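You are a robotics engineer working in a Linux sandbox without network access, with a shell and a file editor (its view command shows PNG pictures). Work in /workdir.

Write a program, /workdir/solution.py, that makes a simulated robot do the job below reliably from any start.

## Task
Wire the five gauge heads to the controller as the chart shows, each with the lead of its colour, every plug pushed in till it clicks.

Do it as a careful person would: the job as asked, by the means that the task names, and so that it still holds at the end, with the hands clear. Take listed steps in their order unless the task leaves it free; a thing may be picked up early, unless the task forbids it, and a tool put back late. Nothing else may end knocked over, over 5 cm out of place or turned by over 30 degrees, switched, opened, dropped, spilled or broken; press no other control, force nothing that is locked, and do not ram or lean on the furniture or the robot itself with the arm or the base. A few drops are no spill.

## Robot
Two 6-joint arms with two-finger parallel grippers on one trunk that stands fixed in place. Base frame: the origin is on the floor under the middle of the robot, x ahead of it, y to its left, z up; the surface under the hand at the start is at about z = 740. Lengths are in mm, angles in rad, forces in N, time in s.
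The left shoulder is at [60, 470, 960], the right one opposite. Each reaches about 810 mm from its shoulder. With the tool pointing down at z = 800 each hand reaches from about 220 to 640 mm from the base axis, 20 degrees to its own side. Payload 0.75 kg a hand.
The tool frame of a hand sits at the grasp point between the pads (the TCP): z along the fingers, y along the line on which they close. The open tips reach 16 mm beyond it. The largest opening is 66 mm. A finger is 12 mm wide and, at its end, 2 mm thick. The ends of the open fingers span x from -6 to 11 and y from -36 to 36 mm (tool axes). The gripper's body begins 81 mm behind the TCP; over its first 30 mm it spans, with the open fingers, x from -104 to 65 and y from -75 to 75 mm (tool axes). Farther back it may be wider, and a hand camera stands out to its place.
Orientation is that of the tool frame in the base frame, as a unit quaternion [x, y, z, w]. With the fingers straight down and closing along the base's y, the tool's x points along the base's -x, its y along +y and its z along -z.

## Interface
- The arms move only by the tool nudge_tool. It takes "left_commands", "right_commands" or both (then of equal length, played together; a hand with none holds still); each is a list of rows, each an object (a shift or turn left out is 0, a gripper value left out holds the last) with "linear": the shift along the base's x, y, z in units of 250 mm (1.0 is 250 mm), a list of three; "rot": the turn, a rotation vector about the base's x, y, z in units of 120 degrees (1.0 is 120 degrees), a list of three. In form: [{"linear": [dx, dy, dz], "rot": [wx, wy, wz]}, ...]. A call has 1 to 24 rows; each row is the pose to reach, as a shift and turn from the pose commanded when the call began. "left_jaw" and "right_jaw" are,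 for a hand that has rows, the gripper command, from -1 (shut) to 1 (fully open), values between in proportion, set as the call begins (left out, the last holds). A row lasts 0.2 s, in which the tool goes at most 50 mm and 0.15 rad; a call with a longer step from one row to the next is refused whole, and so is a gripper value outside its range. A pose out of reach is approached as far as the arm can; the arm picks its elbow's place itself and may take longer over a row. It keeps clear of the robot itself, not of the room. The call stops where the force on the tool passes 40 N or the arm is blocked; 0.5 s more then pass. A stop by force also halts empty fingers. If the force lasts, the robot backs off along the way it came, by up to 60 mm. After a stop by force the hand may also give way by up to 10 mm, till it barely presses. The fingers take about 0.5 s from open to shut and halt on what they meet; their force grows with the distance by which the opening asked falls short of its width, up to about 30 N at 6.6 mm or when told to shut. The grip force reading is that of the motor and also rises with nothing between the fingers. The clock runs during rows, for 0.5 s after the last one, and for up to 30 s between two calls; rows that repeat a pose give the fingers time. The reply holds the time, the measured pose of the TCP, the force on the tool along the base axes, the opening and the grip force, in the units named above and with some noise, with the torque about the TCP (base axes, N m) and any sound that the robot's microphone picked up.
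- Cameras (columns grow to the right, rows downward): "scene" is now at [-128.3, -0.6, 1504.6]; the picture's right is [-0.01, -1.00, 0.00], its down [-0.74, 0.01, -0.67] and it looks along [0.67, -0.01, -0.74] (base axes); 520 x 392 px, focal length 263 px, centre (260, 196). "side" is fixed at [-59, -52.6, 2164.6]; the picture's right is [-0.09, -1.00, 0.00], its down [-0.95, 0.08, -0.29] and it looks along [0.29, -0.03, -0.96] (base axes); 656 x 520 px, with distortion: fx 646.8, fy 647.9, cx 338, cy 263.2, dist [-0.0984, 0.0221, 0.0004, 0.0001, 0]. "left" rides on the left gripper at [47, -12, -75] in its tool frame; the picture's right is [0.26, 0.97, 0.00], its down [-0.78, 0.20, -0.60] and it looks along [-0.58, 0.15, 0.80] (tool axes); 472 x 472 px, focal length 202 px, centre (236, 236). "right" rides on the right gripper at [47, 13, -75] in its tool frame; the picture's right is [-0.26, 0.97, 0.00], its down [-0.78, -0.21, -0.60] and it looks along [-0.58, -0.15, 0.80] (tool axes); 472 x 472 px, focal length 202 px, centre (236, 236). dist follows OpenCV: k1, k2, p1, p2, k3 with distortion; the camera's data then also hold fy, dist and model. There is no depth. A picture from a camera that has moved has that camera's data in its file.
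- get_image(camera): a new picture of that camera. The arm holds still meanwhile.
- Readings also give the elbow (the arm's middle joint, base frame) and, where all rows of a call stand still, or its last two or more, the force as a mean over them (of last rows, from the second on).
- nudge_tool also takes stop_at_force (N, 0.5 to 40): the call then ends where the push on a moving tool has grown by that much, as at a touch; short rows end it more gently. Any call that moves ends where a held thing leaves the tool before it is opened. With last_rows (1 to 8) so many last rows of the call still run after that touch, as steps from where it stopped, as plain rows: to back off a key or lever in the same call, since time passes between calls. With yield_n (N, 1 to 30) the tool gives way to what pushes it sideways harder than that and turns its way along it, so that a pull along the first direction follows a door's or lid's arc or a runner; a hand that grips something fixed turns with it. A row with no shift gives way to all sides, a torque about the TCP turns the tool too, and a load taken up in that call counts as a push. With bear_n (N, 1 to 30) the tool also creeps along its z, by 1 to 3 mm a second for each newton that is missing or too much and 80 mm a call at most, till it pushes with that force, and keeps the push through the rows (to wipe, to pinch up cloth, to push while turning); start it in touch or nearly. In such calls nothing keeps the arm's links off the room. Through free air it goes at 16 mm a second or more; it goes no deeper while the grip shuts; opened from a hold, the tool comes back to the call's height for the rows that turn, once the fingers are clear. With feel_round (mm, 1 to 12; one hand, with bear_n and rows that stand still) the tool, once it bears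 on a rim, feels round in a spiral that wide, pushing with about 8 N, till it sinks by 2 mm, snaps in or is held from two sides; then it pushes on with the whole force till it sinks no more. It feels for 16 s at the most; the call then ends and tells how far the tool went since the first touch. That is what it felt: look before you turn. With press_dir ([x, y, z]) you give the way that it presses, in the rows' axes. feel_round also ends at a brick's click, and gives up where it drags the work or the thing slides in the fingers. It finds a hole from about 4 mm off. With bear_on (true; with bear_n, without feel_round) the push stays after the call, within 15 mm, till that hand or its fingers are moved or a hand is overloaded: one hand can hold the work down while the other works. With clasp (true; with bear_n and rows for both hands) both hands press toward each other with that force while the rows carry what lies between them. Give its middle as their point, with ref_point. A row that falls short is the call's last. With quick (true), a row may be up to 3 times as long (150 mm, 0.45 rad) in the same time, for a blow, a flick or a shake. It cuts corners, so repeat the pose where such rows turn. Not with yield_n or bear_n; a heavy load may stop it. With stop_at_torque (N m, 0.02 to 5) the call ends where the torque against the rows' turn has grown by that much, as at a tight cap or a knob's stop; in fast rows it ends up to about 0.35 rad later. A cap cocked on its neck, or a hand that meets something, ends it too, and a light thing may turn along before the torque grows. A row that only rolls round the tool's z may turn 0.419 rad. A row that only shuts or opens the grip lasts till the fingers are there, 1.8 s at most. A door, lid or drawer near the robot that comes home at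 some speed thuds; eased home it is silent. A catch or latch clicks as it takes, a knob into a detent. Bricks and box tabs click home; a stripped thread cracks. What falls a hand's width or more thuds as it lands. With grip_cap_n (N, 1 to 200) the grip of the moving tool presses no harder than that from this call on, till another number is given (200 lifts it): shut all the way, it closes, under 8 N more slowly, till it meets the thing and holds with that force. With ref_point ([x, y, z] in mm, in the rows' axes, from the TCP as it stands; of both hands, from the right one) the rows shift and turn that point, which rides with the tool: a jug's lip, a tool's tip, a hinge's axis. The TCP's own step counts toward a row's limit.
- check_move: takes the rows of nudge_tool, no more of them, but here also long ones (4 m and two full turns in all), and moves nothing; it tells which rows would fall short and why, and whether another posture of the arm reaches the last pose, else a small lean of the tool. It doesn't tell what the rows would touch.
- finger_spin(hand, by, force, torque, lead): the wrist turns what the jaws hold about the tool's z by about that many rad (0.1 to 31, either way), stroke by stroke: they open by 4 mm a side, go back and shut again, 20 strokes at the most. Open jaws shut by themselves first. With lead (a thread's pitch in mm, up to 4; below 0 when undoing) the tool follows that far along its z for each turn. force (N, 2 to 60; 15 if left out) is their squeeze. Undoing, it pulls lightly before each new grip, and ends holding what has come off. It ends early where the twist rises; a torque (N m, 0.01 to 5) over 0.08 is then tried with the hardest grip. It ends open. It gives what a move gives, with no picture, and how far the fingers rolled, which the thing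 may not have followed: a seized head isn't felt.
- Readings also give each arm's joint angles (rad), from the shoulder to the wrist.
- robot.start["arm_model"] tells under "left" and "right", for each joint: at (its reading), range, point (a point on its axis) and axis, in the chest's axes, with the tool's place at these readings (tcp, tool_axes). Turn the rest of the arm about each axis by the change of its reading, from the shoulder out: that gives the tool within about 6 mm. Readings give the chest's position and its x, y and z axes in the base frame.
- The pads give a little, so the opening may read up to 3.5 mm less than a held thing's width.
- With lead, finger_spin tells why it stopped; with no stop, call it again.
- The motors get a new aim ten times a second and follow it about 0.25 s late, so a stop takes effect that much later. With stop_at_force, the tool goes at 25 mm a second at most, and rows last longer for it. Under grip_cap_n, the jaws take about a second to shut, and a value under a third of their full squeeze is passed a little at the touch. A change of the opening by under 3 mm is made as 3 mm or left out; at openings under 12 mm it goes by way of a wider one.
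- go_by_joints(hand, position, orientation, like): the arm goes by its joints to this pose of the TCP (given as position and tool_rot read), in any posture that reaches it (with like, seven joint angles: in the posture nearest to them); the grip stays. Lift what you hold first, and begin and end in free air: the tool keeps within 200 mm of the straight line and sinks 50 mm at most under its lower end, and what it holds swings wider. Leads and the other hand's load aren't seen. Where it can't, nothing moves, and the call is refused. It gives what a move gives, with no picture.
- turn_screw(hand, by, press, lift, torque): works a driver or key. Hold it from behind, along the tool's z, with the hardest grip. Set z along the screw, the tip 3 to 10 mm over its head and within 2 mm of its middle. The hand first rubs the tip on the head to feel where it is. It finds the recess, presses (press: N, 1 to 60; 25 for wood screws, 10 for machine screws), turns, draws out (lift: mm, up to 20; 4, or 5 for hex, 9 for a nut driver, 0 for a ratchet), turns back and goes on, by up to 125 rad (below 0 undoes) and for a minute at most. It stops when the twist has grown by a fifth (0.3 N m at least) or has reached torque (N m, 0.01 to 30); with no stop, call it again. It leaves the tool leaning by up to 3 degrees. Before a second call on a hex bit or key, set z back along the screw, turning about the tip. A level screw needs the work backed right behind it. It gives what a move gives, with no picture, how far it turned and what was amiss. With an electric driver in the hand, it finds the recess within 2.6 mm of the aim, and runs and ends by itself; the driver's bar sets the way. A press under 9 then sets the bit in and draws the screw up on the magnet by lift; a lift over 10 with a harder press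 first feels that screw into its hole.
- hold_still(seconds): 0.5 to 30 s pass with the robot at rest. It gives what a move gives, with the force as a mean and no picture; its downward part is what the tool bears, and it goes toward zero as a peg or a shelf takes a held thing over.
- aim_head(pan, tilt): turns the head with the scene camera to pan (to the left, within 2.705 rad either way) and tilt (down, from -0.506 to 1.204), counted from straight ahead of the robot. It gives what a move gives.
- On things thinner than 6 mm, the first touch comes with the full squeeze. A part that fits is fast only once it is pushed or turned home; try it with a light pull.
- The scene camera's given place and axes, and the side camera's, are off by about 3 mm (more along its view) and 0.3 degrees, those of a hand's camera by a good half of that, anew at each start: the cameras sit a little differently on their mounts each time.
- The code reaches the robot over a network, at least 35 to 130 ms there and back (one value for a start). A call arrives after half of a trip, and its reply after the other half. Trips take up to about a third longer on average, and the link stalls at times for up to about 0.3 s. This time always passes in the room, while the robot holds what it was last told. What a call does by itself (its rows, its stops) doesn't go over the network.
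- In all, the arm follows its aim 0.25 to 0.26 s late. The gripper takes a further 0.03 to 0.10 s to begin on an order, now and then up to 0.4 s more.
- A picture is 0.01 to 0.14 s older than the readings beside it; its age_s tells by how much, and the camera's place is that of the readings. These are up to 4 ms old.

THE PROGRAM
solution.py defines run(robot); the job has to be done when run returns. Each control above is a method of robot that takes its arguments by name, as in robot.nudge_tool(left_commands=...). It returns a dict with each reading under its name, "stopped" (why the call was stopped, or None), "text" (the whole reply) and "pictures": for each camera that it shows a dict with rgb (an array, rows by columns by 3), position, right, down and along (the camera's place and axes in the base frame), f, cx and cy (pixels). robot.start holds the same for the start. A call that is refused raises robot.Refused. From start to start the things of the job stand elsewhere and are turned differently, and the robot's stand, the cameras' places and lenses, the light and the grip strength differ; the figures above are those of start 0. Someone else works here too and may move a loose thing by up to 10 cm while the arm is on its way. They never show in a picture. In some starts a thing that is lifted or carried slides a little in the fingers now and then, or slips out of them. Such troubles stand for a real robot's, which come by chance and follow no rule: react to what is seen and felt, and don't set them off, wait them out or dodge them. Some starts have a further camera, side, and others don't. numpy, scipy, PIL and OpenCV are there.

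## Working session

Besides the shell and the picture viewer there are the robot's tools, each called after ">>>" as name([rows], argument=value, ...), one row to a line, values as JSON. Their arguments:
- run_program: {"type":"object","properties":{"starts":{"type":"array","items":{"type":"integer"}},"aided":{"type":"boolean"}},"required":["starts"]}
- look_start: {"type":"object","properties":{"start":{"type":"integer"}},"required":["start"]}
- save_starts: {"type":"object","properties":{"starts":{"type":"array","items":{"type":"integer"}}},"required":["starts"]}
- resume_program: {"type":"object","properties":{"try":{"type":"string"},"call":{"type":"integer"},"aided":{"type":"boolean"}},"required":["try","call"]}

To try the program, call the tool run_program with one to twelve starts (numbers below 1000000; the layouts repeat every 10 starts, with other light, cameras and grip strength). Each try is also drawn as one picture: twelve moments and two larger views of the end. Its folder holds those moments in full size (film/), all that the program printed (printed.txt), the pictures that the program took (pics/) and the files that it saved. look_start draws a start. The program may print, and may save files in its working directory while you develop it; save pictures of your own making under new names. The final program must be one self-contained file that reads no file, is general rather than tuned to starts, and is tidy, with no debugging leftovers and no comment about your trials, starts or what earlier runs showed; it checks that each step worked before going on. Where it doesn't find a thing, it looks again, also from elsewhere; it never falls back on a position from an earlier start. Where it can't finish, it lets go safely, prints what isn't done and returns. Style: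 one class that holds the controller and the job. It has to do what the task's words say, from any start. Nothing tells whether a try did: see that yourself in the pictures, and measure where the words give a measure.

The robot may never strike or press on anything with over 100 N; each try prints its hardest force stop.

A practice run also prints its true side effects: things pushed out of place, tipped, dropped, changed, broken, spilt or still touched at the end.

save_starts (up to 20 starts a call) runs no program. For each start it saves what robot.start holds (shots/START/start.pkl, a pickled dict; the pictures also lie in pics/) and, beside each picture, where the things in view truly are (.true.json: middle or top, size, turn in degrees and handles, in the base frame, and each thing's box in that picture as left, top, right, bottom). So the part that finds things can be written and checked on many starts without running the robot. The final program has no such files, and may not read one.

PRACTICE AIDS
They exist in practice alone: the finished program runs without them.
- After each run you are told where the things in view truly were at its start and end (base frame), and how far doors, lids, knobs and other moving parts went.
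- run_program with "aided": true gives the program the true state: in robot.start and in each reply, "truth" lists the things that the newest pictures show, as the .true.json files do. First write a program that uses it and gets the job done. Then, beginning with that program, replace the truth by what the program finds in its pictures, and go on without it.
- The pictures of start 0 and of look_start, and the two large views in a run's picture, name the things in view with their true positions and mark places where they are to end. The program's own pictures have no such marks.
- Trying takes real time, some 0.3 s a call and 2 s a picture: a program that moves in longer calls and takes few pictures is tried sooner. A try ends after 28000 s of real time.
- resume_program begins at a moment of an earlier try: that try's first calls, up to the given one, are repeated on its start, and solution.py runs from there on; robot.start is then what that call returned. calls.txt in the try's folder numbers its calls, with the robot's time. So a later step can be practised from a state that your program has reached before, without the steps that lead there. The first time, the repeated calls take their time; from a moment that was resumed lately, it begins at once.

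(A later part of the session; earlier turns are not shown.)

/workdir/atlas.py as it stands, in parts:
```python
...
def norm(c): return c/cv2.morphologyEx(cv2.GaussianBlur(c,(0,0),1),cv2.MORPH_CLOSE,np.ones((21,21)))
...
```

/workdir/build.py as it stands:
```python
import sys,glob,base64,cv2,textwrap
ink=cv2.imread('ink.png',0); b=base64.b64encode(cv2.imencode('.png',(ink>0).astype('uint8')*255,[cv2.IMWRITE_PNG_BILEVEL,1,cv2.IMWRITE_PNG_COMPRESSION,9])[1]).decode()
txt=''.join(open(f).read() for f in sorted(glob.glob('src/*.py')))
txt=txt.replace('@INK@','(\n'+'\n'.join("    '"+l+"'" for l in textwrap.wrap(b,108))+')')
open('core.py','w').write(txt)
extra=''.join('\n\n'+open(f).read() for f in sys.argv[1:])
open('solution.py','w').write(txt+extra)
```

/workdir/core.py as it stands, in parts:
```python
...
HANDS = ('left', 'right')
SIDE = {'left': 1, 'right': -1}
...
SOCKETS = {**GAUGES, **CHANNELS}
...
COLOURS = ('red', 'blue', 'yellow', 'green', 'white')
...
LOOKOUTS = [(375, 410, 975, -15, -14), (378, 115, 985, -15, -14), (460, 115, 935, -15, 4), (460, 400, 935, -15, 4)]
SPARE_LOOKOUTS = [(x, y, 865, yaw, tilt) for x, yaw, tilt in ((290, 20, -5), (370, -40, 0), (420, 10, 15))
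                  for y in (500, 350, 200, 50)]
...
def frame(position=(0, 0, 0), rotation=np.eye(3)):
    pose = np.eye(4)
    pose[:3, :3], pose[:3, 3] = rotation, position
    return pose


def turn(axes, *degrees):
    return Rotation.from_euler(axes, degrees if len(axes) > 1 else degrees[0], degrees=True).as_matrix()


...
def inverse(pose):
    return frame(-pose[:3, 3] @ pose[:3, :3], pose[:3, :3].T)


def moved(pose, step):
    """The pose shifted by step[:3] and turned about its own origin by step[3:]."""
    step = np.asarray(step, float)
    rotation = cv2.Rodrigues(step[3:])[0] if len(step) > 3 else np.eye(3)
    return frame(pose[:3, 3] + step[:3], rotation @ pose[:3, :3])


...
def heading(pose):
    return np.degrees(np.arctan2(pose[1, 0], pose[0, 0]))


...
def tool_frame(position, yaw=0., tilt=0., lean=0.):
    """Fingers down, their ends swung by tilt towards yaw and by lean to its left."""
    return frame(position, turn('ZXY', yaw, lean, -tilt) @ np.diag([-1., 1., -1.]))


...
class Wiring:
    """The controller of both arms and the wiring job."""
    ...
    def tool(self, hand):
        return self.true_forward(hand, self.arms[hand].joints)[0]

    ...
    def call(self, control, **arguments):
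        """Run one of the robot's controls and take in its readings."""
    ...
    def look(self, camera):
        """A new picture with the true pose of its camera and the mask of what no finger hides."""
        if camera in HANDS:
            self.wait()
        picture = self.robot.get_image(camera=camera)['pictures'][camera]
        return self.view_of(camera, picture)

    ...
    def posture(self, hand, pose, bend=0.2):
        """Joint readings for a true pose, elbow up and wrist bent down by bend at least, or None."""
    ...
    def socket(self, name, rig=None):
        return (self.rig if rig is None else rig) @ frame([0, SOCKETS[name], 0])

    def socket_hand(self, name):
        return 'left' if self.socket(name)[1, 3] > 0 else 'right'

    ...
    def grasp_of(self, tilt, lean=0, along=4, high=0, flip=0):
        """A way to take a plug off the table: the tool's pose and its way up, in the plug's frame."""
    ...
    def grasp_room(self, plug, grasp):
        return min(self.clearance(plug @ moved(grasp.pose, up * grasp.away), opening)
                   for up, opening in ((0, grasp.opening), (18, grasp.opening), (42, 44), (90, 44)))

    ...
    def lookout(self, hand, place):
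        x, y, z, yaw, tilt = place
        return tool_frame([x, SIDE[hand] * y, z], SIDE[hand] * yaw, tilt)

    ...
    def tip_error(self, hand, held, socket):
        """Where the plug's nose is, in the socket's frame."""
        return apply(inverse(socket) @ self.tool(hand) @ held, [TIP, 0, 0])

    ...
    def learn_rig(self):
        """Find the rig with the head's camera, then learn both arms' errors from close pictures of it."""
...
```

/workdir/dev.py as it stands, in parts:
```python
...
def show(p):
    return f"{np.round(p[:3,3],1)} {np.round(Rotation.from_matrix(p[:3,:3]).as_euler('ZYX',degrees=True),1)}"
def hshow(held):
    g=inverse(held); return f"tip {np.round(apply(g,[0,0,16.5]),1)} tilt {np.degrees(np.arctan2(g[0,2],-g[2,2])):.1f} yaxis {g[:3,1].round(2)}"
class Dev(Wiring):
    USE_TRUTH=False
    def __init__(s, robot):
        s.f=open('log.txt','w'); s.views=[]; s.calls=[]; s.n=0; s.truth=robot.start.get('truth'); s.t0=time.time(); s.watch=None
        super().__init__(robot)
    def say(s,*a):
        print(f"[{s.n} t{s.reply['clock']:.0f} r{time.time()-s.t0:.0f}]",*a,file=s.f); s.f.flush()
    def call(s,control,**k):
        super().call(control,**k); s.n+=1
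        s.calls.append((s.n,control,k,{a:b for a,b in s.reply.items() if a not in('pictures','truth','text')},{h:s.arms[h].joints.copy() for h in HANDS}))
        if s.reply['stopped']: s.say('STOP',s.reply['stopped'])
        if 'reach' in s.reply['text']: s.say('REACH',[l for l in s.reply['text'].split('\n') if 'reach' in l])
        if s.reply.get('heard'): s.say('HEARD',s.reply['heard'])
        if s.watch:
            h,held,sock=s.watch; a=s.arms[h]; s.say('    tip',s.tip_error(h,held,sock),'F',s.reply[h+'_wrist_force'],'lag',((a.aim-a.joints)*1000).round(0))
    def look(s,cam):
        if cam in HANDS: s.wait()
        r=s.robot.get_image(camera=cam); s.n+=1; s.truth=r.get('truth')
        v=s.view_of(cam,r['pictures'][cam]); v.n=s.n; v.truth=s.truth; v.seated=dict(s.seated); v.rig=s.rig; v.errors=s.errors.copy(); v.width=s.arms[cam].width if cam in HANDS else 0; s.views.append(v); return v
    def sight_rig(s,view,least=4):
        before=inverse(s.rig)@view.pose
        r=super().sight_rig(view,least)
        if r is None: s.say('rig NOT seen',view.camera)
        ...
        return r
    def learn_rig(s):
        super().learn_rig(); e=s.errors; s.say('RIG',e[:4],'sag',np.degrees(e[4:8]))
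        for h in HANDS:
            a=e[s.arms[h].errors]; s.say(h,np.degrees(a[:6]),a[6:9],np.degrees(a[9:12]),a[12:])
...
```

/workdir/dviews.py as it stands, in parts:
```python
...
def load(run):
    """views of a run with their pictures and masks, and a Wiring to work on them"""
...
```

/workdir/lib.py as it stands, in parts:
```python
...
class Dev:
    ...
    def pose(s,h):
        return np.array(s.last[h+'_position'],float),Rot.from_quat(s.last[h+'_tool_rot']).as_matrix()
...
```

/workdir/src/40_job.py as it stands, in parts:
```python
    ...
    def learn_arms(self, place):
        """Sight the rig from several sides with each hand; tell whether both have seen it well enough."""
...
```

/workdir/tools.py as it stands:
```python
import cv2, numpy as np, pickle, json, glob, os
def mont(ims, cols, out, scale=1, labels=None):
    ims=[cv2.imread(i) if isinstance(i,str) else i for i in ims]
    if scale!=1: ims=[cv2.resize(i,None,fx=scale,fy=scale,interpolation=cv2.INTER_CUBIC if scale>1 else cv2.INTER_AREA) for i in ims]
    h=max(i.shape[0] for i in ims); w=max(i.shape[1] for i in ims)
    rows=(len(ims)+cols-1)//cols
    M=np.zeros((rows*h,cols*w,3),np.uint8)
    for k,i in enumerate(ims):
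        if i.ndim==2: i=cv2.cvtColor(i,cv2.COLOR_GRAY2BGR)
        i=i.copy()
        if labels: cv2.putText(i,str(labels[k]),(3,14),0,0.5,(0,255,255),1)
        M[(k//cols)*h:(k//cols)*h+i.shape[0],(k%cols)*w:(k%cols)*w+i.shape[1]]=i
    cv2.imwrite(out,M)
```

```bash
cd /workdir && python - <<'E'
s=open('dev.py').read()
a=s.index("    def call(s,control"); b=s.index("    def look(s,cam)")
s=s[:a]+'''    def call(s,control,**k):
        ok=super().call(control,**k); s.n+=1
        if not ok:
            try: getattr(s.robot,control)(**k)
            except Exception as e: s.say('REFUSED',control,str(e)[:300])
            return ok
        s.calls.append((s.n,control,k,{a:b for a,b in s.reply.items() if a not in('pictures','truth','text')},{h:s.arms[h].joints.copy() for h in HANDS}))
        if s.reply['stopped']: s.say('STOP',s.reply['stopped'][:90],[s.tool(h)[:3,3].round() for h in HANDS])
        if 'reach' in s.reply['text']: s.say('REACH',[l for l in s.reply['text'].split('\\n') if 'reach' in l])
        if s.reply.get('heard') and not(s.watch and s.reply['heard']=='snap'): s.say('HEARD',s.reply['heard'])
        if s.watch:
            h,held,sock=s.watch; e=s.tip_error(h,held,sock); s.trace.append('%.1f'%e[0]+('(%.1f,%.1f)'%tuple(e[1:]) if -5<e[0]<1.5 else '')+('!' if s.reply.get('heard') else '')+('S' if s.reply['stopped'] else ''))
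        return ok
'''+s[b:]
a=s.index("    def learn_rig(s):")
s=s[:a]+'''    def learn_arms(s,p):
        r=super().learn_arms(p); e=s.errors; s.say('RIG',r,p,e[:4],'sag',np.degrees(e[4:8]))
        for h in HANDS:
            a=e[s.arms[h].errors]; s.say(h,np.degrees(a[:6]),a[6:9],np.degrees(a[9:12]),a[12:])
        return r
    def chart_evidence(s,v,p):
        e=super().chart_evidence(v,p); s.say('chart view',v.camera,p,e.max(2)[1:].ravel()); return e
    def read_chart(s,p):
        r=super().read_chart(p); s.say('CHART',p,r); return r
    def tplugs(s,col):
        return [(frame(np.array(t['centre'],float),turn('z',t['yaw']+90))@frame([-2.6,0,0]),t) for t in s.truth or [] if t['name']==col+' gauge plug']
    def near(s,col,pos):
        tr=sorted(s.tplugs(col),key=lambda a:np.linalg.norm(a[0][:3,3]-pos))[:1]
        return [(p[:3,3].round(1),t['yaw']+90,t['tilt'],t['foot_top_z']) for p,t in tr]
    def map_table(s,view):
        view.kind='survey'; super().map_table(view)
        s.say('survey',view.camera,view.tool[:3,3].round(),' '.join(f"{p.colour[0]}({p.pose[0,3]:.0f},{p.pose[1,3]:.0f},{heading(p.pose):.0f}|{p.score:.2f})" for p in s.loose if p.fresh))
    def choose_grasp(s,p,name):
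        g=super().choose_grasp(p,name)
        s.say('  option',p.colour,name,p.pose[:3,3].round(),'%.0f roll %.0f'%(heading(p.pose),p.roll),None if g is None else f"{g.hand} {'direct' if g.direct else 'move'} tilt {g.tilt} lean {g.lean} along {g.kind[0]} high {g.kind[1]} flip {g.flip} cost {g.cost:.1f} room {s.grasp_room(p.pose,g):.1f}")
        return g
    def next_plug(s,colour,sockets):
        r=super().next_plug(colour,sockets); s.say('PLAN',colour,r and r[1]); return r
    def examine(s,view,plug):
        view.kind='close'; view.colour=plug.colour; view.expected=plug.pose.copy(); r=super().examine(view,plug); f=view.fit
        s.say('close',r,None if f is None else 'q%.2f '%f.quality+show(f.pose),'truth',s.near(plug.colour,plug.pose[:3,3])); return r
    def fit_held(s,view,colour,held):
        view.kind='held'; view.colour=colour; view.expected=view.tool@held; r=super().fit_held(view,colour,held); f=view.fit
        s.say('held',None if f is None else 'q%.2f '%f.quality+hshow(inverse(view.tool)@f.pose),'w',s.arms[view.camera].width); return r
    def grip(s,h,opening):
        r=super().grip(h,opening); s.say('grip',h,opening,'->',r,'at',s.tool(h)[:3,3].round(1),'F',s.reply[h+'_wrist_force']); return r
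    def choose_place(s,*a):
        t=time.process_time(); r=super().choose_place(*a); s.say('PLACE',None if r is None else show(r),'%.1fs'%(time.process_time()-t)); return r
    def run_in(s,h,held,sock,off):
        s.watch=(h,held,sock); s.trace=[]
        r=super().run_in(h,held,sock,off); s.watch=None
        if r is None: s.say('RUN-IN FAILED',' '.join(s.trace))
        s.trace=s.trace[-2:]; return r
    def press(s,h,held,sock,off,lag):
        s.watch=(h,held,sock); s.trace.append('|')
        r=super().press(h,held,sock,off,lag); s.watch=None
        s.say('CLICKED' if r else 'MISSED',off,' '.join(s.trace)); s.trace=[]; return r
    def inspect(s,colour,name):
        r=super().inspect(colour,name); v=s.views[-1]; v.kind='inspect'; v.colour=colour; v.name=name; f=getattr(v,'fit',None)
        s.say('INSPECT',colour,name,r and round(r,1),f and 'q%.2f'%f.quality,s.near(colour,s.socket(name)[:3,3])); return r
    def wire(s,*a):
        n=s.n; super().wire(*a)
        if s.n>n: s.say('SEATED',len(s.seated),*s.seated); s.look('scene'); s.save()
    def travel(s,h,pose,*a,**k):
        r=super().travel(h,pose,*a,**k)
        if not r: s.say('TRAVEL FAILED',h,show(pose),s.posture(h,pose,.1))
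        return r
    def go(s,h,pose,*a,**k):
        r=super().go(h,pose,*a,**k)
        if not r: s.say('GO FAILED',h,show(pose))
        return r
    def save(s):
        V=[SimpleNamespace(**{k:x for k,x in vars(v).items() if k not in('free','fingers','rgb')}) for v in s.views]
        pickle.dump(dict(views=V,calls=s.calls,errors=s.errors,sightings=s.sightings,arms=s.arms,rig=s.rig),open('dump.pkl','wb'))
def run(robot):
    w=Dev(robot); w.trace=[]
    try: w.run()
    except Exception: w.say(traceback.format_exc()); print('ERR')
    w.say('END',w.seated); print('seated',len(w.seated),'clock',w.reply['clock']); w.save()
'''
s=s.replace("    USE_TRUTH=False\n","")
open('dev.py','w').write(s)
E
python build.py dev.py
cat > t21.py <<'E'
from tools import *
from core import *
import time
np.set_printoptions(precision=2,suppress=True,linewidth=200)
class R: pass
RY=[-110,-55,-60,-160,-58,-58,-12,-111,-58,45]
chart = {'red': ('A', 'CH2'), 'blue': ('B', 'CH4'), 'yellow': ('C', 'CH1'), 'green': ('D', 'CH5'), 'white': ('E', 'CH3')}
for s in range(10):
    r=R(); r.start=pickle.load(open(f'shots/{s}/start.pkl','rb')); w=Wiring(r); w.rig=frame([516,RY[s],795])
    T={}
    for c in('side','scene','left','right'):
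        t=json.load(open(f'shots/{s}/pics/000_{c}.true.json')); t=t if isinstance(t,list) else t.get('things',t.get('truth'))
        for a in t:
            if 'plug' in a['name']: T[a['name'].split()[0],tuple(a['centre'])]=a['yaw']
    if s==0:
        for h in HANDS: print([int(w.posture(h,w.lookout(h,p),.1) is not None) for p in LOOKOUTS+SPARE_LOOKOUTS])
    print('inspect',[sum(w.posture(w.socket_hand(n),tool_frame(w.socket(n)[:3,3]+[b-15,SIDE[w.socket_hand(n)]*a,75],-15*SIDE[w.socket_hand(n)],12),.1) is not None for a,b in ((12, -25), (35, -35), (-15, -15))) for n in SOCKETS])
    w.loose=[SimpleNamespace(colour=k,pose=frame([c[0],c[1],747],turn('z',y+90))@frame([-2.6,0,0]),roll=0,pitch=0,fresh=True,score=1.2) for (k,c),y in T.items()]
    w.look_over=lambda *a:None
    for col in COLOURS:
        t=time.time(); ch=w.next_plug(col,list(chart[col])); t=time.time()-t
        P=[p for p in w.loose if p.colour==col]
        if ch is None: print(s,col,'NONE',len(P)); continue
        p,name,g=ch; o=[q for q in P if q is not p]
        print(s,col[0],name,p.pose[:2,3].round(),round(heading(p.pose)),g.hand[0],'D' if g.direct else 'm',g.tilt,g.lean,*g.kind,g.flip,'c%.1f r%.0f %.1fs'%(g.cost,w.grasp_room(p.pose,g),t),'other',[(q.pose[:2,3].round(),round(np.linalg.norm(q.pose[:3,3]-w.socket(name)[:3,3]))) for q in o],end=' ')
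        if not g.direct:
            w.arms[g.hand].joints=w.posture(g.hand,p.pose@moved(g.pose,80*g.away)); t=time.time()
            pl=w.choose_place(g.hand,p,inverse(w.grasp_of(g.tilt,0,g.kind[0],flip=g.flip).pose),name)
            print('->',None if pl is None else (pl[:2,3],round(heading(pl))),'%.1fs'%(time.time()-t),end='')
        print()
E
python t21.py | sed 's/array//g'
```

```text
[1, 1, 1, 1, 1, 1, 1, 1, 1, 1, 1, 1, 1, 1, 1, 1]
[1, 1, 1, 1, 1, 1, 1, 1, 1, 1, 1, 1, 1, 1, 1, 1]
inspect [3, 3, 3, 3, 3, 2, 3, 3, 3, 3]
0 r A [351.  41.] 100 l D 21 0 4 0 0 c3.4 r81 0.9s other [(([ 448., -498.]), 703)] 
0 b CH4 [ 254. -417.] -87 r D 35 -14 4 0 0 c3.9 r15 1.0s other [(([224., 129.]), 408)] 
0 y C [ 237. -248.] -136 r m 35 7 4 0 0 c10.2 r19 1.1s other [(([ 527., -439.]), 502)] -> (([ 267., -140.]), -105) 0.2s
0 g D [ 456. -292.] -86 r D 28 14 4 0 0 c4.2 r12 1.0s other [(([452., 254.]), 540)] 
0 w E [ 288. -251.] -90 r D 21 0 4 0 0 c0.0 r35 0.9s other [(([287., 296.]), 687)] 
inspect [3, 3, 3, 3, 3, 2, 2, 3, 3, 3]
1 r A [351. 115.] 103 l D 28 0 4 0 0 c0.0 r77 1.0s other [(([ 434., -424.]), 686)] 
1 b B [306.  95.] 75 l D 35 0 4 0 0 c0.0 r36 1.0s other [(([ 332., -446.]), 660)] 
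1 y C [445. 128.] 99 l D 21 -14 4 0 0 c5.6 r16 0.9s other [(([ 535., -412.]), 530)] 
1 g D [ 357. -277.] -91 r D 28 0 4 0 0 c0.0 r82 1.0s other [(([411., 259.]), 498)] 
1 w E [ 310. -204.] -88 r D 21 0 4 0 0 c0.0 r55 1.0s other [(([216., 331.]), 696)] 
inspect [3, 3, 3, 3, 3, 2, 2, 3, 3, 3]
2 r A [343. 136.] 91 l D 28 0 4 0 0 c0.0 r90 1.0s other [(([ 351., -408.]), 680)] 
2 b CH4 [ 245. -371.] -86 r D 35 -21 4 0 0 c5.9 r16 1.0s other [(([205., 175.]), 419)] 
2 y C [429. 155.] 95 l D 28 -7 4 0 0 c2.8 r15 1.0s other [(([ 475., -390.]), 504)] 
2 g D [ 370. -290.] -85 r D 28 0 4 0 0 c0.0 r73 1.0s other [(([352., 254.]), 514)] 
2 w E [ 291. -409.] -90 r D 21 0 4 0 0 c0.0 r38 1.0s other [(([289., 138.]), 496)] 
inspect [3, 3, 2, 3, 3, 3, 3, 3, 3, 3]
3 r A [492.  -3.] 84 r m 10 -28 4 0 0 c14.8 r14 1.0s other [(([ 436., -547.]), 704)] -> (([315.,  55.]), 60) 0.4s
3 b CH4 [ 276. -459.] -87 r D 28 0 4 0 0 c0.0 r20 1.0s other [(([245.,  87.]), 399)] 
3 y C [456. 109.] 86 l D 21 -14 4 0 0 c5.6 r16 1.0s other [(([ 416., -436.]), 460)] 
3 g D [ 393. -358.] -83 r D 21 0 4 0 0 c0.0 r50 1.0s other [(([326., 185.]), 551)] 
3 w E [ 290. -314.] -94 r D 21 0 4 0 0 c0.0 r38 0.9s other [(([405., 214.]), 626)] 
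inspect [3, 3, 3, 3, 3, 2, 2, 3, 3, 3]
4 r A [345. 294.] 89 l D 28 0 4 0 0 c0.0 r91 0.9s other [(([ 331., -253.]), 540)] 
4 b B [282. 142.] 79 l D 35 0 4 0 0 c0.0 r15 1.0s other [(([ 231., -392.]), 643)] 
4 y C [395. 141.] 95 l D 28 0 4 0 0 c0.8 r40 1.0s other [(([ 367., -403.]), 539)] 
4 g D [ 474. -241.] -83 r D 21 7 4 0 0 c3.2 r11 1.0s other [(([408., 302.]), 543)] 
4 w E [ 265. -236.] -94 r D 21 0 4 0 0 c0.0 r13 0.9s other [(([245., 302.]), 660)] 
inspect [3, 3, 3, 3, 3, 2, 2, 3, 3, 3]
5 r A [357. 172.] 92 l D 28 0 4 0 0 c0.0 r81 1.0s other [(([ 374., -375.]), 645)] 
5 b B [263. 184.] 93 l D 35 0 4 0 0 c0.3 r12 1.0s other [(([ 290., -359.]), 589)] 
5 y C [467. 318.] 92 l D 21 -14 4 0 0 c6.0 r12 1.0s other [(([ 490., -228.]), 345)] 
5 g D [ 396. -250.] -92 r D 28 0 4 0 0 c0.0 r42 1.0s other [(([414., 295.]), 535)] 
5 w E [ 267. -265.] -118 r D 21 0 4 0 0 c0.0 r26 1.0s other [(([345., 267.]), 593)] 
inspect [3, 3, 3, 3, 3, 3, 2, 2, 3, 3]
6 r A [337. 386.] 91 l D 21 0 4 0 0 c0.0 r84 1.0s other [(([ 350., -161.]), 491)] 
6 b B [222. 220.] 90 l D 21 21 4 0 0 c6.7 r14 1.0s other [(([ 253., -325.]), 615)] 
6 y C [437. 174.] 96 l D 35 -14 4 0 0 c3.9 r18 0.9s other [(([ 486., -371.]), 532)] 
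6 g D [ 407. -299.] -95 r D 35 0 4 0 0 c0.0 r26 0.9s other [(([496., 232.]), 418)] 
6 w E [ 214. -263.] -80 r D 21 -21 4 0 0 c9.2 r9 0.9s other [(([264., 269.]), 581)] 
inspect [3, 3, 3, 3, 3, 2, 3, 3, 3, 3]
7 r A [309. 132.] 104 l D 28 0 4 0 0 c0.0 r62 0.9s other [(([ 359., -413.]), 634)] 
7 b B [361. 295.] 80 l D 35 0 4 0 0 c0.0 r90 0.9s other [(([ 253., -237.]), 454)] 
7 y C [393. 137.] 108 l D 28 0 4 0 0 c1.3 r32 0.9s other [(([ 530., -393.]), 455)] 
7 g D [ 405. -286.] -94 r D 28 0 4 0 0 c0.0 r30 1.0s other [(([441., 258.]), 547)] 
7 w E [ 320. -280.] -92 r D 21 0 4 0 0 c0.0 r67 1.0s other [(([271., 251.]), 652)] 
inspect [3, 3, 3, 3, 3, 2, 2, 3, 3, 3]
8 r A [470. 203.] 89 l D 28 -14 4 0 0 c3.9 r13 0.9s other [(([ 337., -323.]), 605)] 
8 b B [306. 191.] 84 l D 35 0 4 0 0 c0.0 r45 0.9s other [(([ 254., -348.]), 594)] 
8 y C [420. 322.] 90 l D 35 0 4 0 0 c0.0 r20 0.9s other [(([ 426., -221.]), 349)] 
8 g D [ 356. -219.] -91 r D 28 0 4 0 0 c0.0 r83 0.8s other [(([354., 329.]), 582)] 
8 w E [ 291. -322.] -95 r D 21 0 4 0 0 c0.0 r39 0.9s other [(([267., 215.]), 573)] 
inspect [3, 3, 3, 3, 3, 3, 3, 3, 2, 3]
9 r A [345. 434.] 87 l D 21 0 4 0 0 c0.0 r89 1.0s other [(([ 338., -113.]), 503)] 
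9 b B [207. 318.] 92 l D 21 21 4 0 0 c9.2 r9 0.9s other [(([ 225., -229.]), 593)] 
9 y C [451. 375.] 94 l D 28 -14 4 0 0 c3.9 r12 0.9s other [(([ 487., -170.]), 389)] 
9 g D [ 369. -199.] -89 r D 35 0 4 0 0 c0.0 r72 0.9s other [(([357., 347.]), 501)] 
9 w E [ 288. -127.] -84 r D 28 0 4 0 0 c0.0 r28 0.9s other [(([230., 417.]), 677)] 
```

```bash
cd /workdir
python -c "import ast;ast.parse(open('solution.py').read())"; wc solution.py
```

```text
 1502  9739 87293 solution.py
```

>>> run_program(starts=[100,101,102,103,104,105,106,107,108,109], aided=true)

```text
start 100: the program ran to its end; ended at 846 s after 703 calls; force stops 1, the hardest at 40 N; side effects: none; picture: runs/013_start100/film.png
truly, at the start (base frame, mm): red gauge lead middle [399.0, -229.0, 743.0]; red gauge plug middle [351.0, 44.0, 747.0], turned 10.0 degrees; red gauge plug middle [448.0, -501.0, 747.0], turned -170.0 degrees; blue gauge lead middle [239.0, -144.0, 743.0]; blue gauge plug middle [224.0, 132.0, 747.0], turned 3.0 degrees; blue gauge plug middle [254.0, -421.0, 747.0], turned -177.0 degrees; yellow gauge lead middle [427.0, -234.0, 746.0]; yellow gauge plug middle [235.0, -250.0, 750.0], turned 134.0 degrees; yellow gauge plug middle [527.0, -442.0, 747.0], turned -173.0 degrees; green gauge lead middle [456.0, -19.0, 743.0]; green gauge plug middle [452.0, 256.0, 747.0], turned 5.0 degrees; green gauge plug middle [456.0, -295.0, 747.0], turned -176.0 degrees; white gauge lead middle [288.0, 23.0, 743.0]; white gauge plug middle [287.0, 299.0, 747.0], turned 0.0 degrees; white gauge plug middle [288.0, -254.0, 747.0], turned -180.0 degrees
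truly, at the end (base frame, mm): red gauge lead middle [379.0, 45.0, 762.0]; red gauge plug middle [503.0, 200.0, 795.0], turned -90.0 degrees; red gauge plug middle [502.0, -68.0, 795.0], turned -90.0 degrees; blue gauge lead middle [373.0, -14.0, 766.0]; blue gauge plug middle [502.0, 130.0, 795.0], turned -90.0 degrees; blue gauge plug middle [502.0, -152.0, 795.0], turned -90.0 degrees; yellow gauge lead middle [407.0, -65.0, 768.0]; yellow gauge plug middle [502.0, 60.0, 795.0], turned -90.0 degrees; yellow gauge plug middle [502.0, -26.0, 795.0], turned -90.0 degrees; green gauge lead middle [419.0, -163.0, 767.0]; green gauge plug middle [502.0, -194.0, 795.0], turned -91.0 degrees; green gauge plug middle [502.0, -280.0, 795.0], turned -90.0 degrees; white gauge lead middle [367.0, -232.0, 765.0]; white gauge plug middle [502.0, -110.0, 795.0], turned -90.0 degrees; white gauge plug middle [502.0, -350.0, 795.0], turned -91.0 degrees; box file middle [756.0, 520.0, 920.0], turned -90.0 degrees
seated 10 clock 845.5

start 101: the program ran to its end; ended at 3688 s after 2674 calls; force stops 10, the hardest at 53 N; side effects: none; picture: runs/013_start101/film.png
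truly, at the start (base frame, mm): red gauge lead middle [399.0, -153.0, 743.0]; red gauge plug middle [350.0, 118.0, 747.0], turned 13.0 degrees; red gauge plug middle [434.0, -427.0, 747.0], turned -171.0 degrees; blue gauge lead middle [299.0, -175.0, 743.0]; blue gauge plug middle [307.0, 98.0, 747.0], turned -15.0 degrees; blue gauge plug middle [332.0, -449.0, 747.0], turned -172.0 degrees; yellow gauge lead middle [490.0, -142.0, 743.0]; yellow gauge plug middle [445.0, 131.0, 747.0], turned 9.0 degrees; yellow gauge plug middle [535.0, -415.0, 747.0], turned -171.0 degrees; green gauge lead middle [391.0, -7.0, 743.0]; green gauge plug middle [411.0, 262.0, 747.0], turned 10.0 degrees; green gauge plug middle [357.0, -280.0, 747.0], turned 179.0 degrees; white gauge lead middle [264.0, 63.0, 743.0]; white gauge plug middle [216.0, 334.0, 747.0], turned 10.0 degrees; white gauge plug middle [310.0, -207.0, 747.0], turned -178.0 degrees; wiring chart middle [732.0, 18.0, 873.0], turned -89.0 degrees
truly, at the end (base frame, mm): red gauge lead middle [450.0, 93.0, 769.0]; red gauge plug middle [503.0, 250.0, 795.0], turned -90.0 degrees; red gauge plug middle [502.0, -18.0, 795.0], turned -90.0 degrees; blue gauge lead middle [408.0, 66.0, 783.0]; blue gauge plug middle [502.0, 179.0, 795.0], turned -88.0 degrees; blue gauge plug middle [502.0, -101.0, 795.0], turned -92.0 degrees; yellow gauge lead middle [415.0, 175.0, 774.0]; yellow gauge plug middle [503.0, 110.0, 795.0], turned -90.0 degrees; yellow gauge plug middle [399.0, 396.0, 753.0], turned 108.0 degrees; green gauge lead middle [360.0, -179.0, 765.0]; green gauge plug middle [502.0, -144.0, 795.0], turned -91.0 degrees; green gauge plug middle [502.0, -230.0, 795.0], turned -90.0 degrees; white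 gauge lead middle [437.0, -96.0, 779.0]; white gauge plug middle [502.0, -59.0, 795.0], turned -93.0 degrees; white gauge plug middle [501.0, -298.0, 795.0], turned -97.0 degrees; box file middle [756.0, 570.0, 920.0], turned -90.0 degrees
Not done: the yellow lead is not plugged into CH1.
seated 9 clock 3687.5

start 102: the program ran to its end; ended at 1976 s after 1456 calls; force stops 0; side effects: none; picture: runs/013_start102/film.png
truly, at the start (base frame, mm): red gauge lead middle [342.0, -136.0, 744.0]; red gauge plug middle [343.0, 139.0, 747.0], turned 1.0 degrees; red gauge plug middle [351.0, -411.0, 747.0], turned -178.0 degrees; blue gauge lead middle [225.0, -98.0, 743.0]; blue gauge plug middle [205.0, 178.0, 747.0], turned 4.0 degrees; blue gauge plug middle [245.0, -374.0, 747.0], turned -176.0 degrees; yellow gauge lead middle [452.0, -117.0, 743.0]; yellow gauge plug middle [429.0, 158.0, 747.0], turned 5.0 degrees; yellow gauge plug middle [475.0, -393.0, 747.0], turned -175.0 degrees; green gauge lead middle [358.0, -18.0, 744.0]; green gauge plug middle [352.0, 257.0, 747.0], turned 4.0 degrees; green gauge plug middle [370.0, -293.0, 747.0], turned -175.0 degrees; white gauge lead middle [290.0, -135.0, 743.0]; white gauge plug middle [289.0, 141.0, 747.0], turned 0.0 degrees; white gauge plug middle [291.0, -412.0, 747.0], turned -180.0 degrees
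truly, at the end (base frame, mm): red gauge lead middle [373.0, 108.0, 762.0]; red gauge plug middle [503.0, 250.0, 795.0], turned -90.0 degrees; red gauge plug middle [502.0, -18.0, 795.0], turned -90.0 degrees; blue gauge lead middle [372.0, 35.0, 767.0]; blue gauge plug middle [502.0, 180.0, 795.0], turned -89.0 degrees; blue gauge plug middle [502.0, -102.0, 795.0], turned -90.0 degrees; yellow gauge lead middle [356.0, 298.0, 757.0]; yellow gauge plug middle [502.0, 110.0, 795.0], turned -91.0 degrees; yellow gauge plug middle [342.0, 487.0, 754.0], turned 41.0 degrees; green gauge lead middle [398.0, -113.0, 768.0]; green gauge plug middle [502.0, -144.0, 795.0], turned -90.0 degrees; green gauge plug middle [502.0, -230.0, 795.0], turned -90.0 degrees; white gauge lead middle [367.0, -182.0, 765.0]; white gauge plug middle [502.0, -60.0, 795.0], turned -90.0 degrees; white gauge plug middle [502.0, -300.0, 795.0], turned -90.0 degrees; box file middle [756.0, 570.0, 920.0], turned -90.0 degrees
Not done: the yellow lead is not plugged into CH1.
seated 9 clock 1975.5

start 103: the program ran to its end; ended at 818 s after 712 calls; force stops 5, the hardest at 40 N; side effects: none; picture: runs/013_start103/film.png
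truly, at the start (base frame, mm): red gauge lead middle [464.0, -275.0, 743.0]; red gauge plug middle [492.0, 0.0, 747.0], turned -6.0 degrees; red gauge plug middle [436.0, -550.0, 747.0], turned 174.0 degrees; blue gauge lead middle [261.0, -186.0, 743.0]; blue gauge plug middle [245.0, 90.0, 747.0], turned 3.0 degrees; blue gauge plug middle [276.0, -462.0, 747.0], turned -177.0 degrees; yellow gauge lead middle [436.0, -164.0, 743.0]; yellow gauge plug middle [456.0, 112.0, 747.0], turned -4.0 degrees; yellow gauge plug middle [416.0, -439.0, 747.0], turned 176.0 degrees; green gauge lead middle [359.0, -87.0, 743.0]; green gauge plug middle [326.0, 188.0, 747.0], turned 7.0 degrees; green gauge plug middle [393.0, -361.0, 747.0], turned -173.0 degrees; white gauge lead middle [339.0, -48.0, 744.0]; white gauge plug middle [405.0, 217.0, 747.0], turned -5.0 degrees; white gauge plug middle [290.0, -317.0, 747.0], turned 176.0 degrees; wiring chart middle [763.0, -80.0, 873.0], turned -90.0 degrees
truly, at the end (base frame, mm): red gauge lead middle [378.0, -10.0, 765.0]; red gauge plug middle [502.0, 150.0, 795.0], turned -89.0 degrees; red gauge plug middle [502.0, -118.0, 795.0], turned -90.0 degrees; blue gauge lead middle [372.0, -63.0, 767.0]; blue gauge plug middle [502.0, 80.0, 795.0], turned -90.0 degrees; blue gauge plug middle [502.0, -202.0, 795.0], turned -90.0 degrees; yellow gauge lead middle [375.0, -80.0, 765.0]; yellow gauge plug middle [502.0, 10.0, 795.0], turned -90.0 degrees; yellow gauge plug middle [502.0, -76.0, 795.0], turned -90.0 degrees; green gauge lead middle [360.0, -277.0, 766.0]; green gauge plug middle [502.0, -244.0, 795.0], turned -91.0 degrees; green gauge plug middle [502.0, -330.0, 795.0], turned -91.0 degrees; white gauge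 lead middle [380.0, -253.0, 762.0]; white gauge plug middle [502.0, -160.0, 795.0], turned -90.0 degrees; white gauge plug middle [502.0, -399.0, 794.0], turned -93.0 degrees; box file middle [756.0, 470.0, 920.0], turned -90.0 degrees
seated 10 clock 818.4

start 104: the program ran to its end; ended at 2254 s after 1553 calls; force stops 0; side effects: none; picture: runs/013_start104/film.png
truly, at the start (base frame, mm): red gauge lead middle [338.0, 20.0, 743.0]; red gauge plug middle [345.0, 297.0, 747.0], turned -1.0 degrees; red gauge plug middle [331.0, -256.0, 747.0], turned 179.0 degrees; blue gauge lead middle [233.0, -123.0, 743.0]; blue gauge plug middle [282.0, 145.0, 747.0], turned -11.0 degrees; blue gauge plug middle [231.0, -395.0, 747.0], turned -177.0 degrees; yellow gauge lead middle [393.0, -131.0, 743.0]; yellow gauge plug middle [395.0, 144.0, 747.0], turned 5.0 degrees; yellow gauge plug middle [367.0, -406.0, 747.0], turned 174.0 degrees; green gauge lead middle [442.0, 31.0, 743.0]; green gauge plug middle [408.0, 305.0, 747.0], turned 6.0 degrees; green gauge plug middle [474.0, -244.0, 747.0], turned -173.0 degrees; white gauge lead middle [247.0, 32.0, 743.0]; white gauge plug middle [245.0, 305.0, 747.0], turned -1.0 degrees; white gauge plug middle [265.0, -239.0, 747.0], turned 176.0 degrees
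truly, at the end (base frame, mm): red gauge lead middle [386.0, 142.0, 765.0]; red gauge plug middle [502.0, 250.0, 795.0], turned -89.0 degrees; red gauge plug middle [502.0, -18.0, 795.0], turned -90.0 degrees; blue gauge lead middle [405.0, 83.0, 774.0]; blue gauge plug middle [503.0, 180.0, 795.0], turned -90.0 degrees; blue gauge plug middle [502.0, -102.0, 795.0], turned -92.0 degrees; yellow gauge lead middle [371.0, 205.0, 764.0]; yellow gauge plug middle [502.0, 109.0, 795.0], turned -88.0 degrees; yellow gauge plug middle [332.0, 440.0, 748.0], turned -130.0 degrees; green gauge lead middle [359.0, -187.0, 764.0]; green gauge plug middle [502.0, -144.0, 795.0], turned -90.0 degrees; green gauge plug middle [502.0, -230.0, 795.0], turned -90.0 degrees; white gauge lead middle [433.0, -95.0, 786.0]; white gauge plug middle [502.0, -59.0, 795.0], turned -93.0 degrees; white gauge plug middle [502.0, -298.0, 795.0], turned -96.0 degrees; box file middle [756.0, 570.0, 920.0], turned -90.0 degrees
Not done: the yellow lead is not plugged into CH1.
seated 9 clock 2253.5

start 105: the program ran to its end; ended at 1013 s after 883 calls; force stops 3, the hardest at 40 N; side effects: none; picture: runs/013_start105/film.png
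truly, at the start (base frame, mm): red gauge lead middle [365.0, -101.0, 743.0]; red gauge plug middle [357.0, 175.0, 747.0], turned 2.0 degrees; red gauge plug middle [374.0, -378.0, 747.0], turned -179.0 degrees; blue gauge lead middle [268.0, -88.0, 743.0]; blue gauge plug middle [263.0, 187.0, 747.0], turned 3.0 degrees; blue gauge plug middle [290.0, -362.0, 747.0], turned -175.0 degrees; yellow gauge lead middle [478.0, 45.0, 743.0]; yellow gauge plug middle [467.0, 321.0, 747.0], turned 2.0 degrees; yellow gauge plug middle [490.0, -231.0, 747.0], turned -178.0 degrees; green gauge lead middle [401.0, 23.0, 743.0]; green gauge plug middle [414.0, 298.0, 747.0], turned -3.0 degrees; green gauge plug middle [396.0, -253.0, 747.0], turned 178.0 degrees; white gauge lead middle [326.0, -4.0, 743.0]; white gauge plug middle [346.0, 270.0, 747.0], turned -12.0 degrees; white gauge plug middle [266.0, -267.0, 747.0], turned 152.0 degrees
truly, at the end (base frame, mm): red gauge lead middle [374.0, 101.0, 765.0]; red gauge plug middle [503.0, 250.0, 795.0], turned -90.0 degrees; red gauge plug middle [502.0, -18.0, 795.0], turned -90.0 degrees; blue gauge lead middle [374.0, 35.0, 767.0]; blue gauge plug middle [502.0, 180.0, 795.0], turned -89.0 degrees; blue gauge plug middle [502.0, -102.0, 795.0], turned -92.0 degrees; yellow gauge lead middle [362.0, 53.0, 763.0]; yellow gauge plug middle [502.0, 110.0, 795.0], turned -90.0 degrees; yellow gauge plug middle [503.0, 24.0, 795.0], turned -90.0 degrees; green gauge lead middle [405.0, -130.0, 758.0]; green gauge plug middle [502.0, -144.0, 795.0], turned -90.0 degrees; green gauge plug middle [502.0, -229.0, 794.0], turned -92.0 degrees; white gauge lead middle [386.0, -131.0, 763.0]; white gauge plug middle [502.0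, -60.0, 795.0], turned -90.0 degrees; white gauge plug middle [502.0, -300.0, 795.0], turned -90.0 degrees; box file middle [756.0, 570.0, 920.0], turned -90.0 degrees
seated 10 clock 1012.9

start 106: the program ran to its end; ended at 1200 s after 973 calls; force stops 1, the hardest at 40 N; side effects: none; picture: runs/013_start106/film.png
truly, at the start (base frame, mm): red gauge lead middle [343.0, 113.0, 743.0]; red gauge plug middle [337.0, 389.0, 747.0], turned 1.0 degrees; red gauge plug middle [350.0, -164.0, 747.0], turned -179.0 degrees; blue gauge lead middle [236.0, -53.0, 743.0]; blue gauge plug middle [222.0, 223.0, 747.0], turned 0.0 degrees; blue gauge plug middle [253.0, -328.0, 747.0], turned -176.0 degrees; yellow gauge lead middle [464.0, -98.0, 743.0]; yellow gauge plug middle [437.0, 177.0, 747.0], turned 6.0 degrees; yellow gauge plug middle [486.0, -374.0, 747.0], turned -175.0 degrees; green gauge lead middle [449.0, -32.0, 743.0]; green gauge plug middle [496.0, 235.0, 747.0], turned 3.0 degrees; green gauge plug middle [407.0, -302.0, 747.0], turned 175.0 degrees; white gauge lead middle [213.0, 4.0, 743.0]; white gauge plug middle [264.0, 272.0, 747.0], turned -8.0 degrees; white gauge plug middle [213.0, -266.0, 747.0], turned -170.0 degrees
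truly, at the end (base frame, mm): red gauge lead middle [371.0, 165.0, 764.0]; red gauge plug middle [503.0, 300.0, 795.0], turned -90.0 degrees; red gauge plug middle [503.0, 32.0, 795.0], turned -90.0 degrees; blue gauge lead middle [372.0, 91.0, 768.0]; blue gauge plug middle [502.0, 230.0, 795.0], turned -90.0 degrees; blue gauge plug middle [502.0, -52.0, 795.0], turned -90.0 degrees; yellow gauge lead middle [443.0, 30.0, 760.0]; yellow gauge plug middle [502.0, 160.0, 795.0], turned -89.0 degrees; yellow gauge plug middle [502.0, 74.0, 795.0], turned -90.0 degrees; green gauge lead middle [453.0, -58.0, 762.0]; green gauge plug middle [502.0, -94.0, 795.0], turned -90.0 degrees; green gauge plug middle [502.0, -180.0, 795.0], turned -90.0 degrees; white gauge lead middle [367.0, -132.0, 765.0]; white gauge plug middle [502.0, -10.0, 795.0], turned -90.0 degrees; white gauge plug middle [502.0, -250.0, 795.0], turned -90.0 degrees; box file middle [756.0, 620.0, 920.0], turned -90.0 degrees
seated 10 clock 1199.7

start 107: the program ran to its end; ended at 812 s after 658 calls; force stops 0; side effects: none; picture: runs/013_start107/film.png
truly, at the start (base frame, mm): red gauge lead middle [342.0, -139.0, 743.0]; red gauge plug middle [308.0, 135.0, 748.0], turned 14.0 degrees; red gauge plug middle [359.0, -416.0, 747.0], turned -176.0 degrees; blue gauge lead middle [297.0, 30.0, 744.0]; blue gauge plug middle [361.0, 298.0, 747.0], turned -10.0 degrees; blue gauge plug middle [253.0, -240.0, 747.0], turned -178.0 degrees; yellow gauge lead middle [469.0, -127.0, 743.0]; yellow gauge plug middle [393.0, 139.0, 747.0], turned 18.0 degrees; yellow gauge plug middle [530.0, -396.0, 747.0], turned -169.0 degrees; green gauge lead middle [425.0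, -14.0, 743.0]; green gauge plug middle [442.0, 261.0, 747.0], turned 1.0 degrees; green gauge plug middle [405.0, -289.0, 747.0], turned 176.0 degrees; white gauge lead middle [279.0, -16.0, 743.0]; white gauge plug middle [272.0, 254.0, 747.0], turned -8.0 degrees; white gauge plug middle [320.0, -283.0, 747.0], turned 178.0 degrees
truly, at the end (base frame, mm): red gauge lead middle [374.0, 50.0, 767.0]; red gauge plug middle [502.0, 200.0, 795.0], turned -90.0 degrees; red gauge plug middle [502.0, -68.0, 795.0], turned -90.0 degrees; blue gauge lead middle [376.0, 7.0, 765.0]; blue gauge plug middle [502.0, 130.0, 795.0], turned -89.0 degrees; blue gauge plug middle [502.0, -152.0, 795.0], turned -90.0 degrees; yellow gauge lead middle [365.0, -10.0, 761.0]; yellow gauge plug middle [502.0, 60.0, 795.0], turned -90.0 degrees; yellow gauge plug middle [502.0, -26.0, 795.0], turned -90.0 degrees; green gauge lead middle [393.0, -169.0, 771.0]; green gauge plug middle [502.0, -194.0, 795.0], turned -90.0 degrees; green gauge plug middle [502.0, -280.0, 795.0], turned -90.0 degrees; white gauge lead middle [367.0, -233.0, 765.0]; white gauge plug middle [503.0, -110.0, 795.0], turned -90.0 degrees; white gauge plug middle [502.0, -350.0, 795.0], turned -90.0 degrees; box file middle [756.0, 520.0, 920.0], turned -90.0 degrees
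seated 10 clock 812.4

start 108: the program ran to its end; ended at 809 s after 672 calls; force stops 2, the hardest at 40 N; side effects: none; picture: runs/013_start108/film.png
truly, at the start (base frame, mm): red gauge lead middle [415.0, -61.0, 748.0]; red gauge plug middle [470.0, 206.0, 747.0], turned -1.0 degrees; red gauge plug middle [336.0, -326.0, 749.0], turned 166.0 degrees; blue gauge lead middle [264.0, -77.0, 744.0]; blue gauge plug middle [305.0, 194.0, 747.0], turned -6.0 degrees; blue gauge plug middle [255.0, -351.0, 747.0], turned -175.0 degrees; yellow gauge lead middle [424.0, 50.0, 743.0]; yellow gauge plug middle [420.0, 325.0, 747.0], turned 0.0 degrees; yellow gauge plug middle [426.0, -224.0, 747.0], turned 174.0 degrees; green gauge lead middle [356.0, 55.0, 743.0]; green gauge plug middle [354.0, 332.0, 747.0], turned 0.0 degrees; green gauge plug middle [356.0, -222.0, 747.0], turned 179.0 degrees; white gauge lead middle [270.0, -54.0, 743.0]; white gauge plug middle [267.0, 218.0, 747.0], turned -5.0 degrees; white gauge plug middle [291.0, -325.0, 747.0], turned 175.0 degrees
truly, at the end (base frame, mm): red gauge lead middle [386.0, 81.0, 764.0]; red gauge plug middle [502.0, 250.0, 795.0], turned -90.0 degrees; red gauge plug middle [503.0, -18.0, 795.0], turned -90.0 degrees; blue gauge lead middle [373.0, 40.0, 765.0]; blue gauge plug middle [502.0, 180.0, 795.0], turned -89.0 degrees; blue gauge plug middle [503.0, -102.0, 795.0], turned -90.0 degrees; yellow gauge lead middle [421.0, 35.0, 764.0]; yellow gauge plug middle [502.0, 110.0, 795.0], turned -90.0 degrees; yellow gauge plug middle [502.0, 24.0, 795.0], turned -90.0 degrees; green gauge lead middle [361.0, -176.0, 763.0]; green gauge plug middle [503.0,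 -144.0, 795.0], turned -90.0 degrees; green gauge plug middle [502.0, -230.0, 795.0], turned -90.0 degrees; white gauge lead middle [367.0, -183.0, 768.0]; white gauge plug middle [502.0, -60.0, 795.0], turned -90.0 degrees; white gauge plug middle [503.0, -300.0, 795.0], turned -90.0 degrees; box file middle [756.0, 570.0, 920.0], turned -90.0 degrees
seated 10 clock 808.9

start 109: the program ran to its end; ended at 2471 s after 1657 calls; force stops 1, the hardest at 40 N; side effects: none; picture: runs/013_start109/film.png
truly, at the start (base frame, mm): red gauge lead middle [341.0, 160.0, 743.0]; red gauge plug middle [345.0, 437.0, 747.0], turned -3.0 degrees; red gauge plug middle [338.0, -116.0, 747.0], turned 179.0 degrees; blue gauge lead middle [216.0, 44.0, 743.0]; blue gauge plug middle [207.0, 321.0, 747.0], turned 2.0 degrees; blue gauge plug middle [225.0, -232.0, 747.0], turned -178.0 degrees; yellow gauge lead middle [469.0, 102.0, 743.0]; yellow gauge plug middle [451.0, 378.0, 747.0], turned 4.0 degrees; yellow gauge plug middle [487.0, -173.0, 747.0], turned -176.0 degrees; green gauge lead middle [363.0, 74.0, 743.0]; green gauge plug middle [357.0, 350.0, 747.0], turned 1.0 degrees; green gauge plug middle [369.0, -202.0, 747.0], turned -179.0 degrees; white gauge lead middle [259.0, 145.0, 743.0]; white gauge plug middle [230.0, 420.0, 747.0], turned 6.0 degrees; white gauge plug middle [288.0, -130.0, 747.0], turned -174.0 degrees; wiring chart middle [755.0, 83.0, 873.0], turned -95.0 degrees
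truly, at the end (base frame, mm): red gauge lead middle [371.0, 217.0, 764.0]; red gauge plug middle [503.0, 350.0, 795.0], turned -90.0 degrees; red gauge plug middle [502.0, 82.0, 795.0], turned -90.0 degrees; blue gauge lead middle [448.0, 99.0, 798.0]; blue gauge plug middle [502.0, 279.0, 795.0], turned -88.0 degrees; blue gauge plug middle [502.0, -2.0, 795.0], turned -90.0 degrees; yellow gauge lead middle [363.0, 139.0, 766.0]; yellow gauge plug middle [502.0, 210.0, 795.0], turned -90.0 degrees; yellow gauge plug middle [502.0, 124.0, 795.0], turned -89.0 degrees; green gauge lead middle [358.0, 39.0, 755.0]; green gauge plug middle [246.0, 172.0, 751.0], turned 2.0 degrees; green gauge plug middle [502.0, -130.0, 795.0], turned -90.0 degrees; white gauge lead middle [367.0, -82.0, 765.0]; white gauge plug middle [503.0, 40.0, 795.0], turned -90.0 degrees; white gauge plug middle [502.0, -200.0, 795.0], turned -90.0 degrees; clipboard middle [716.0, -500.0, 749.0], turned -95.0 degrees
Not done: the green lead is not plugged into CH5.
seated 9 clock 2470.5
```

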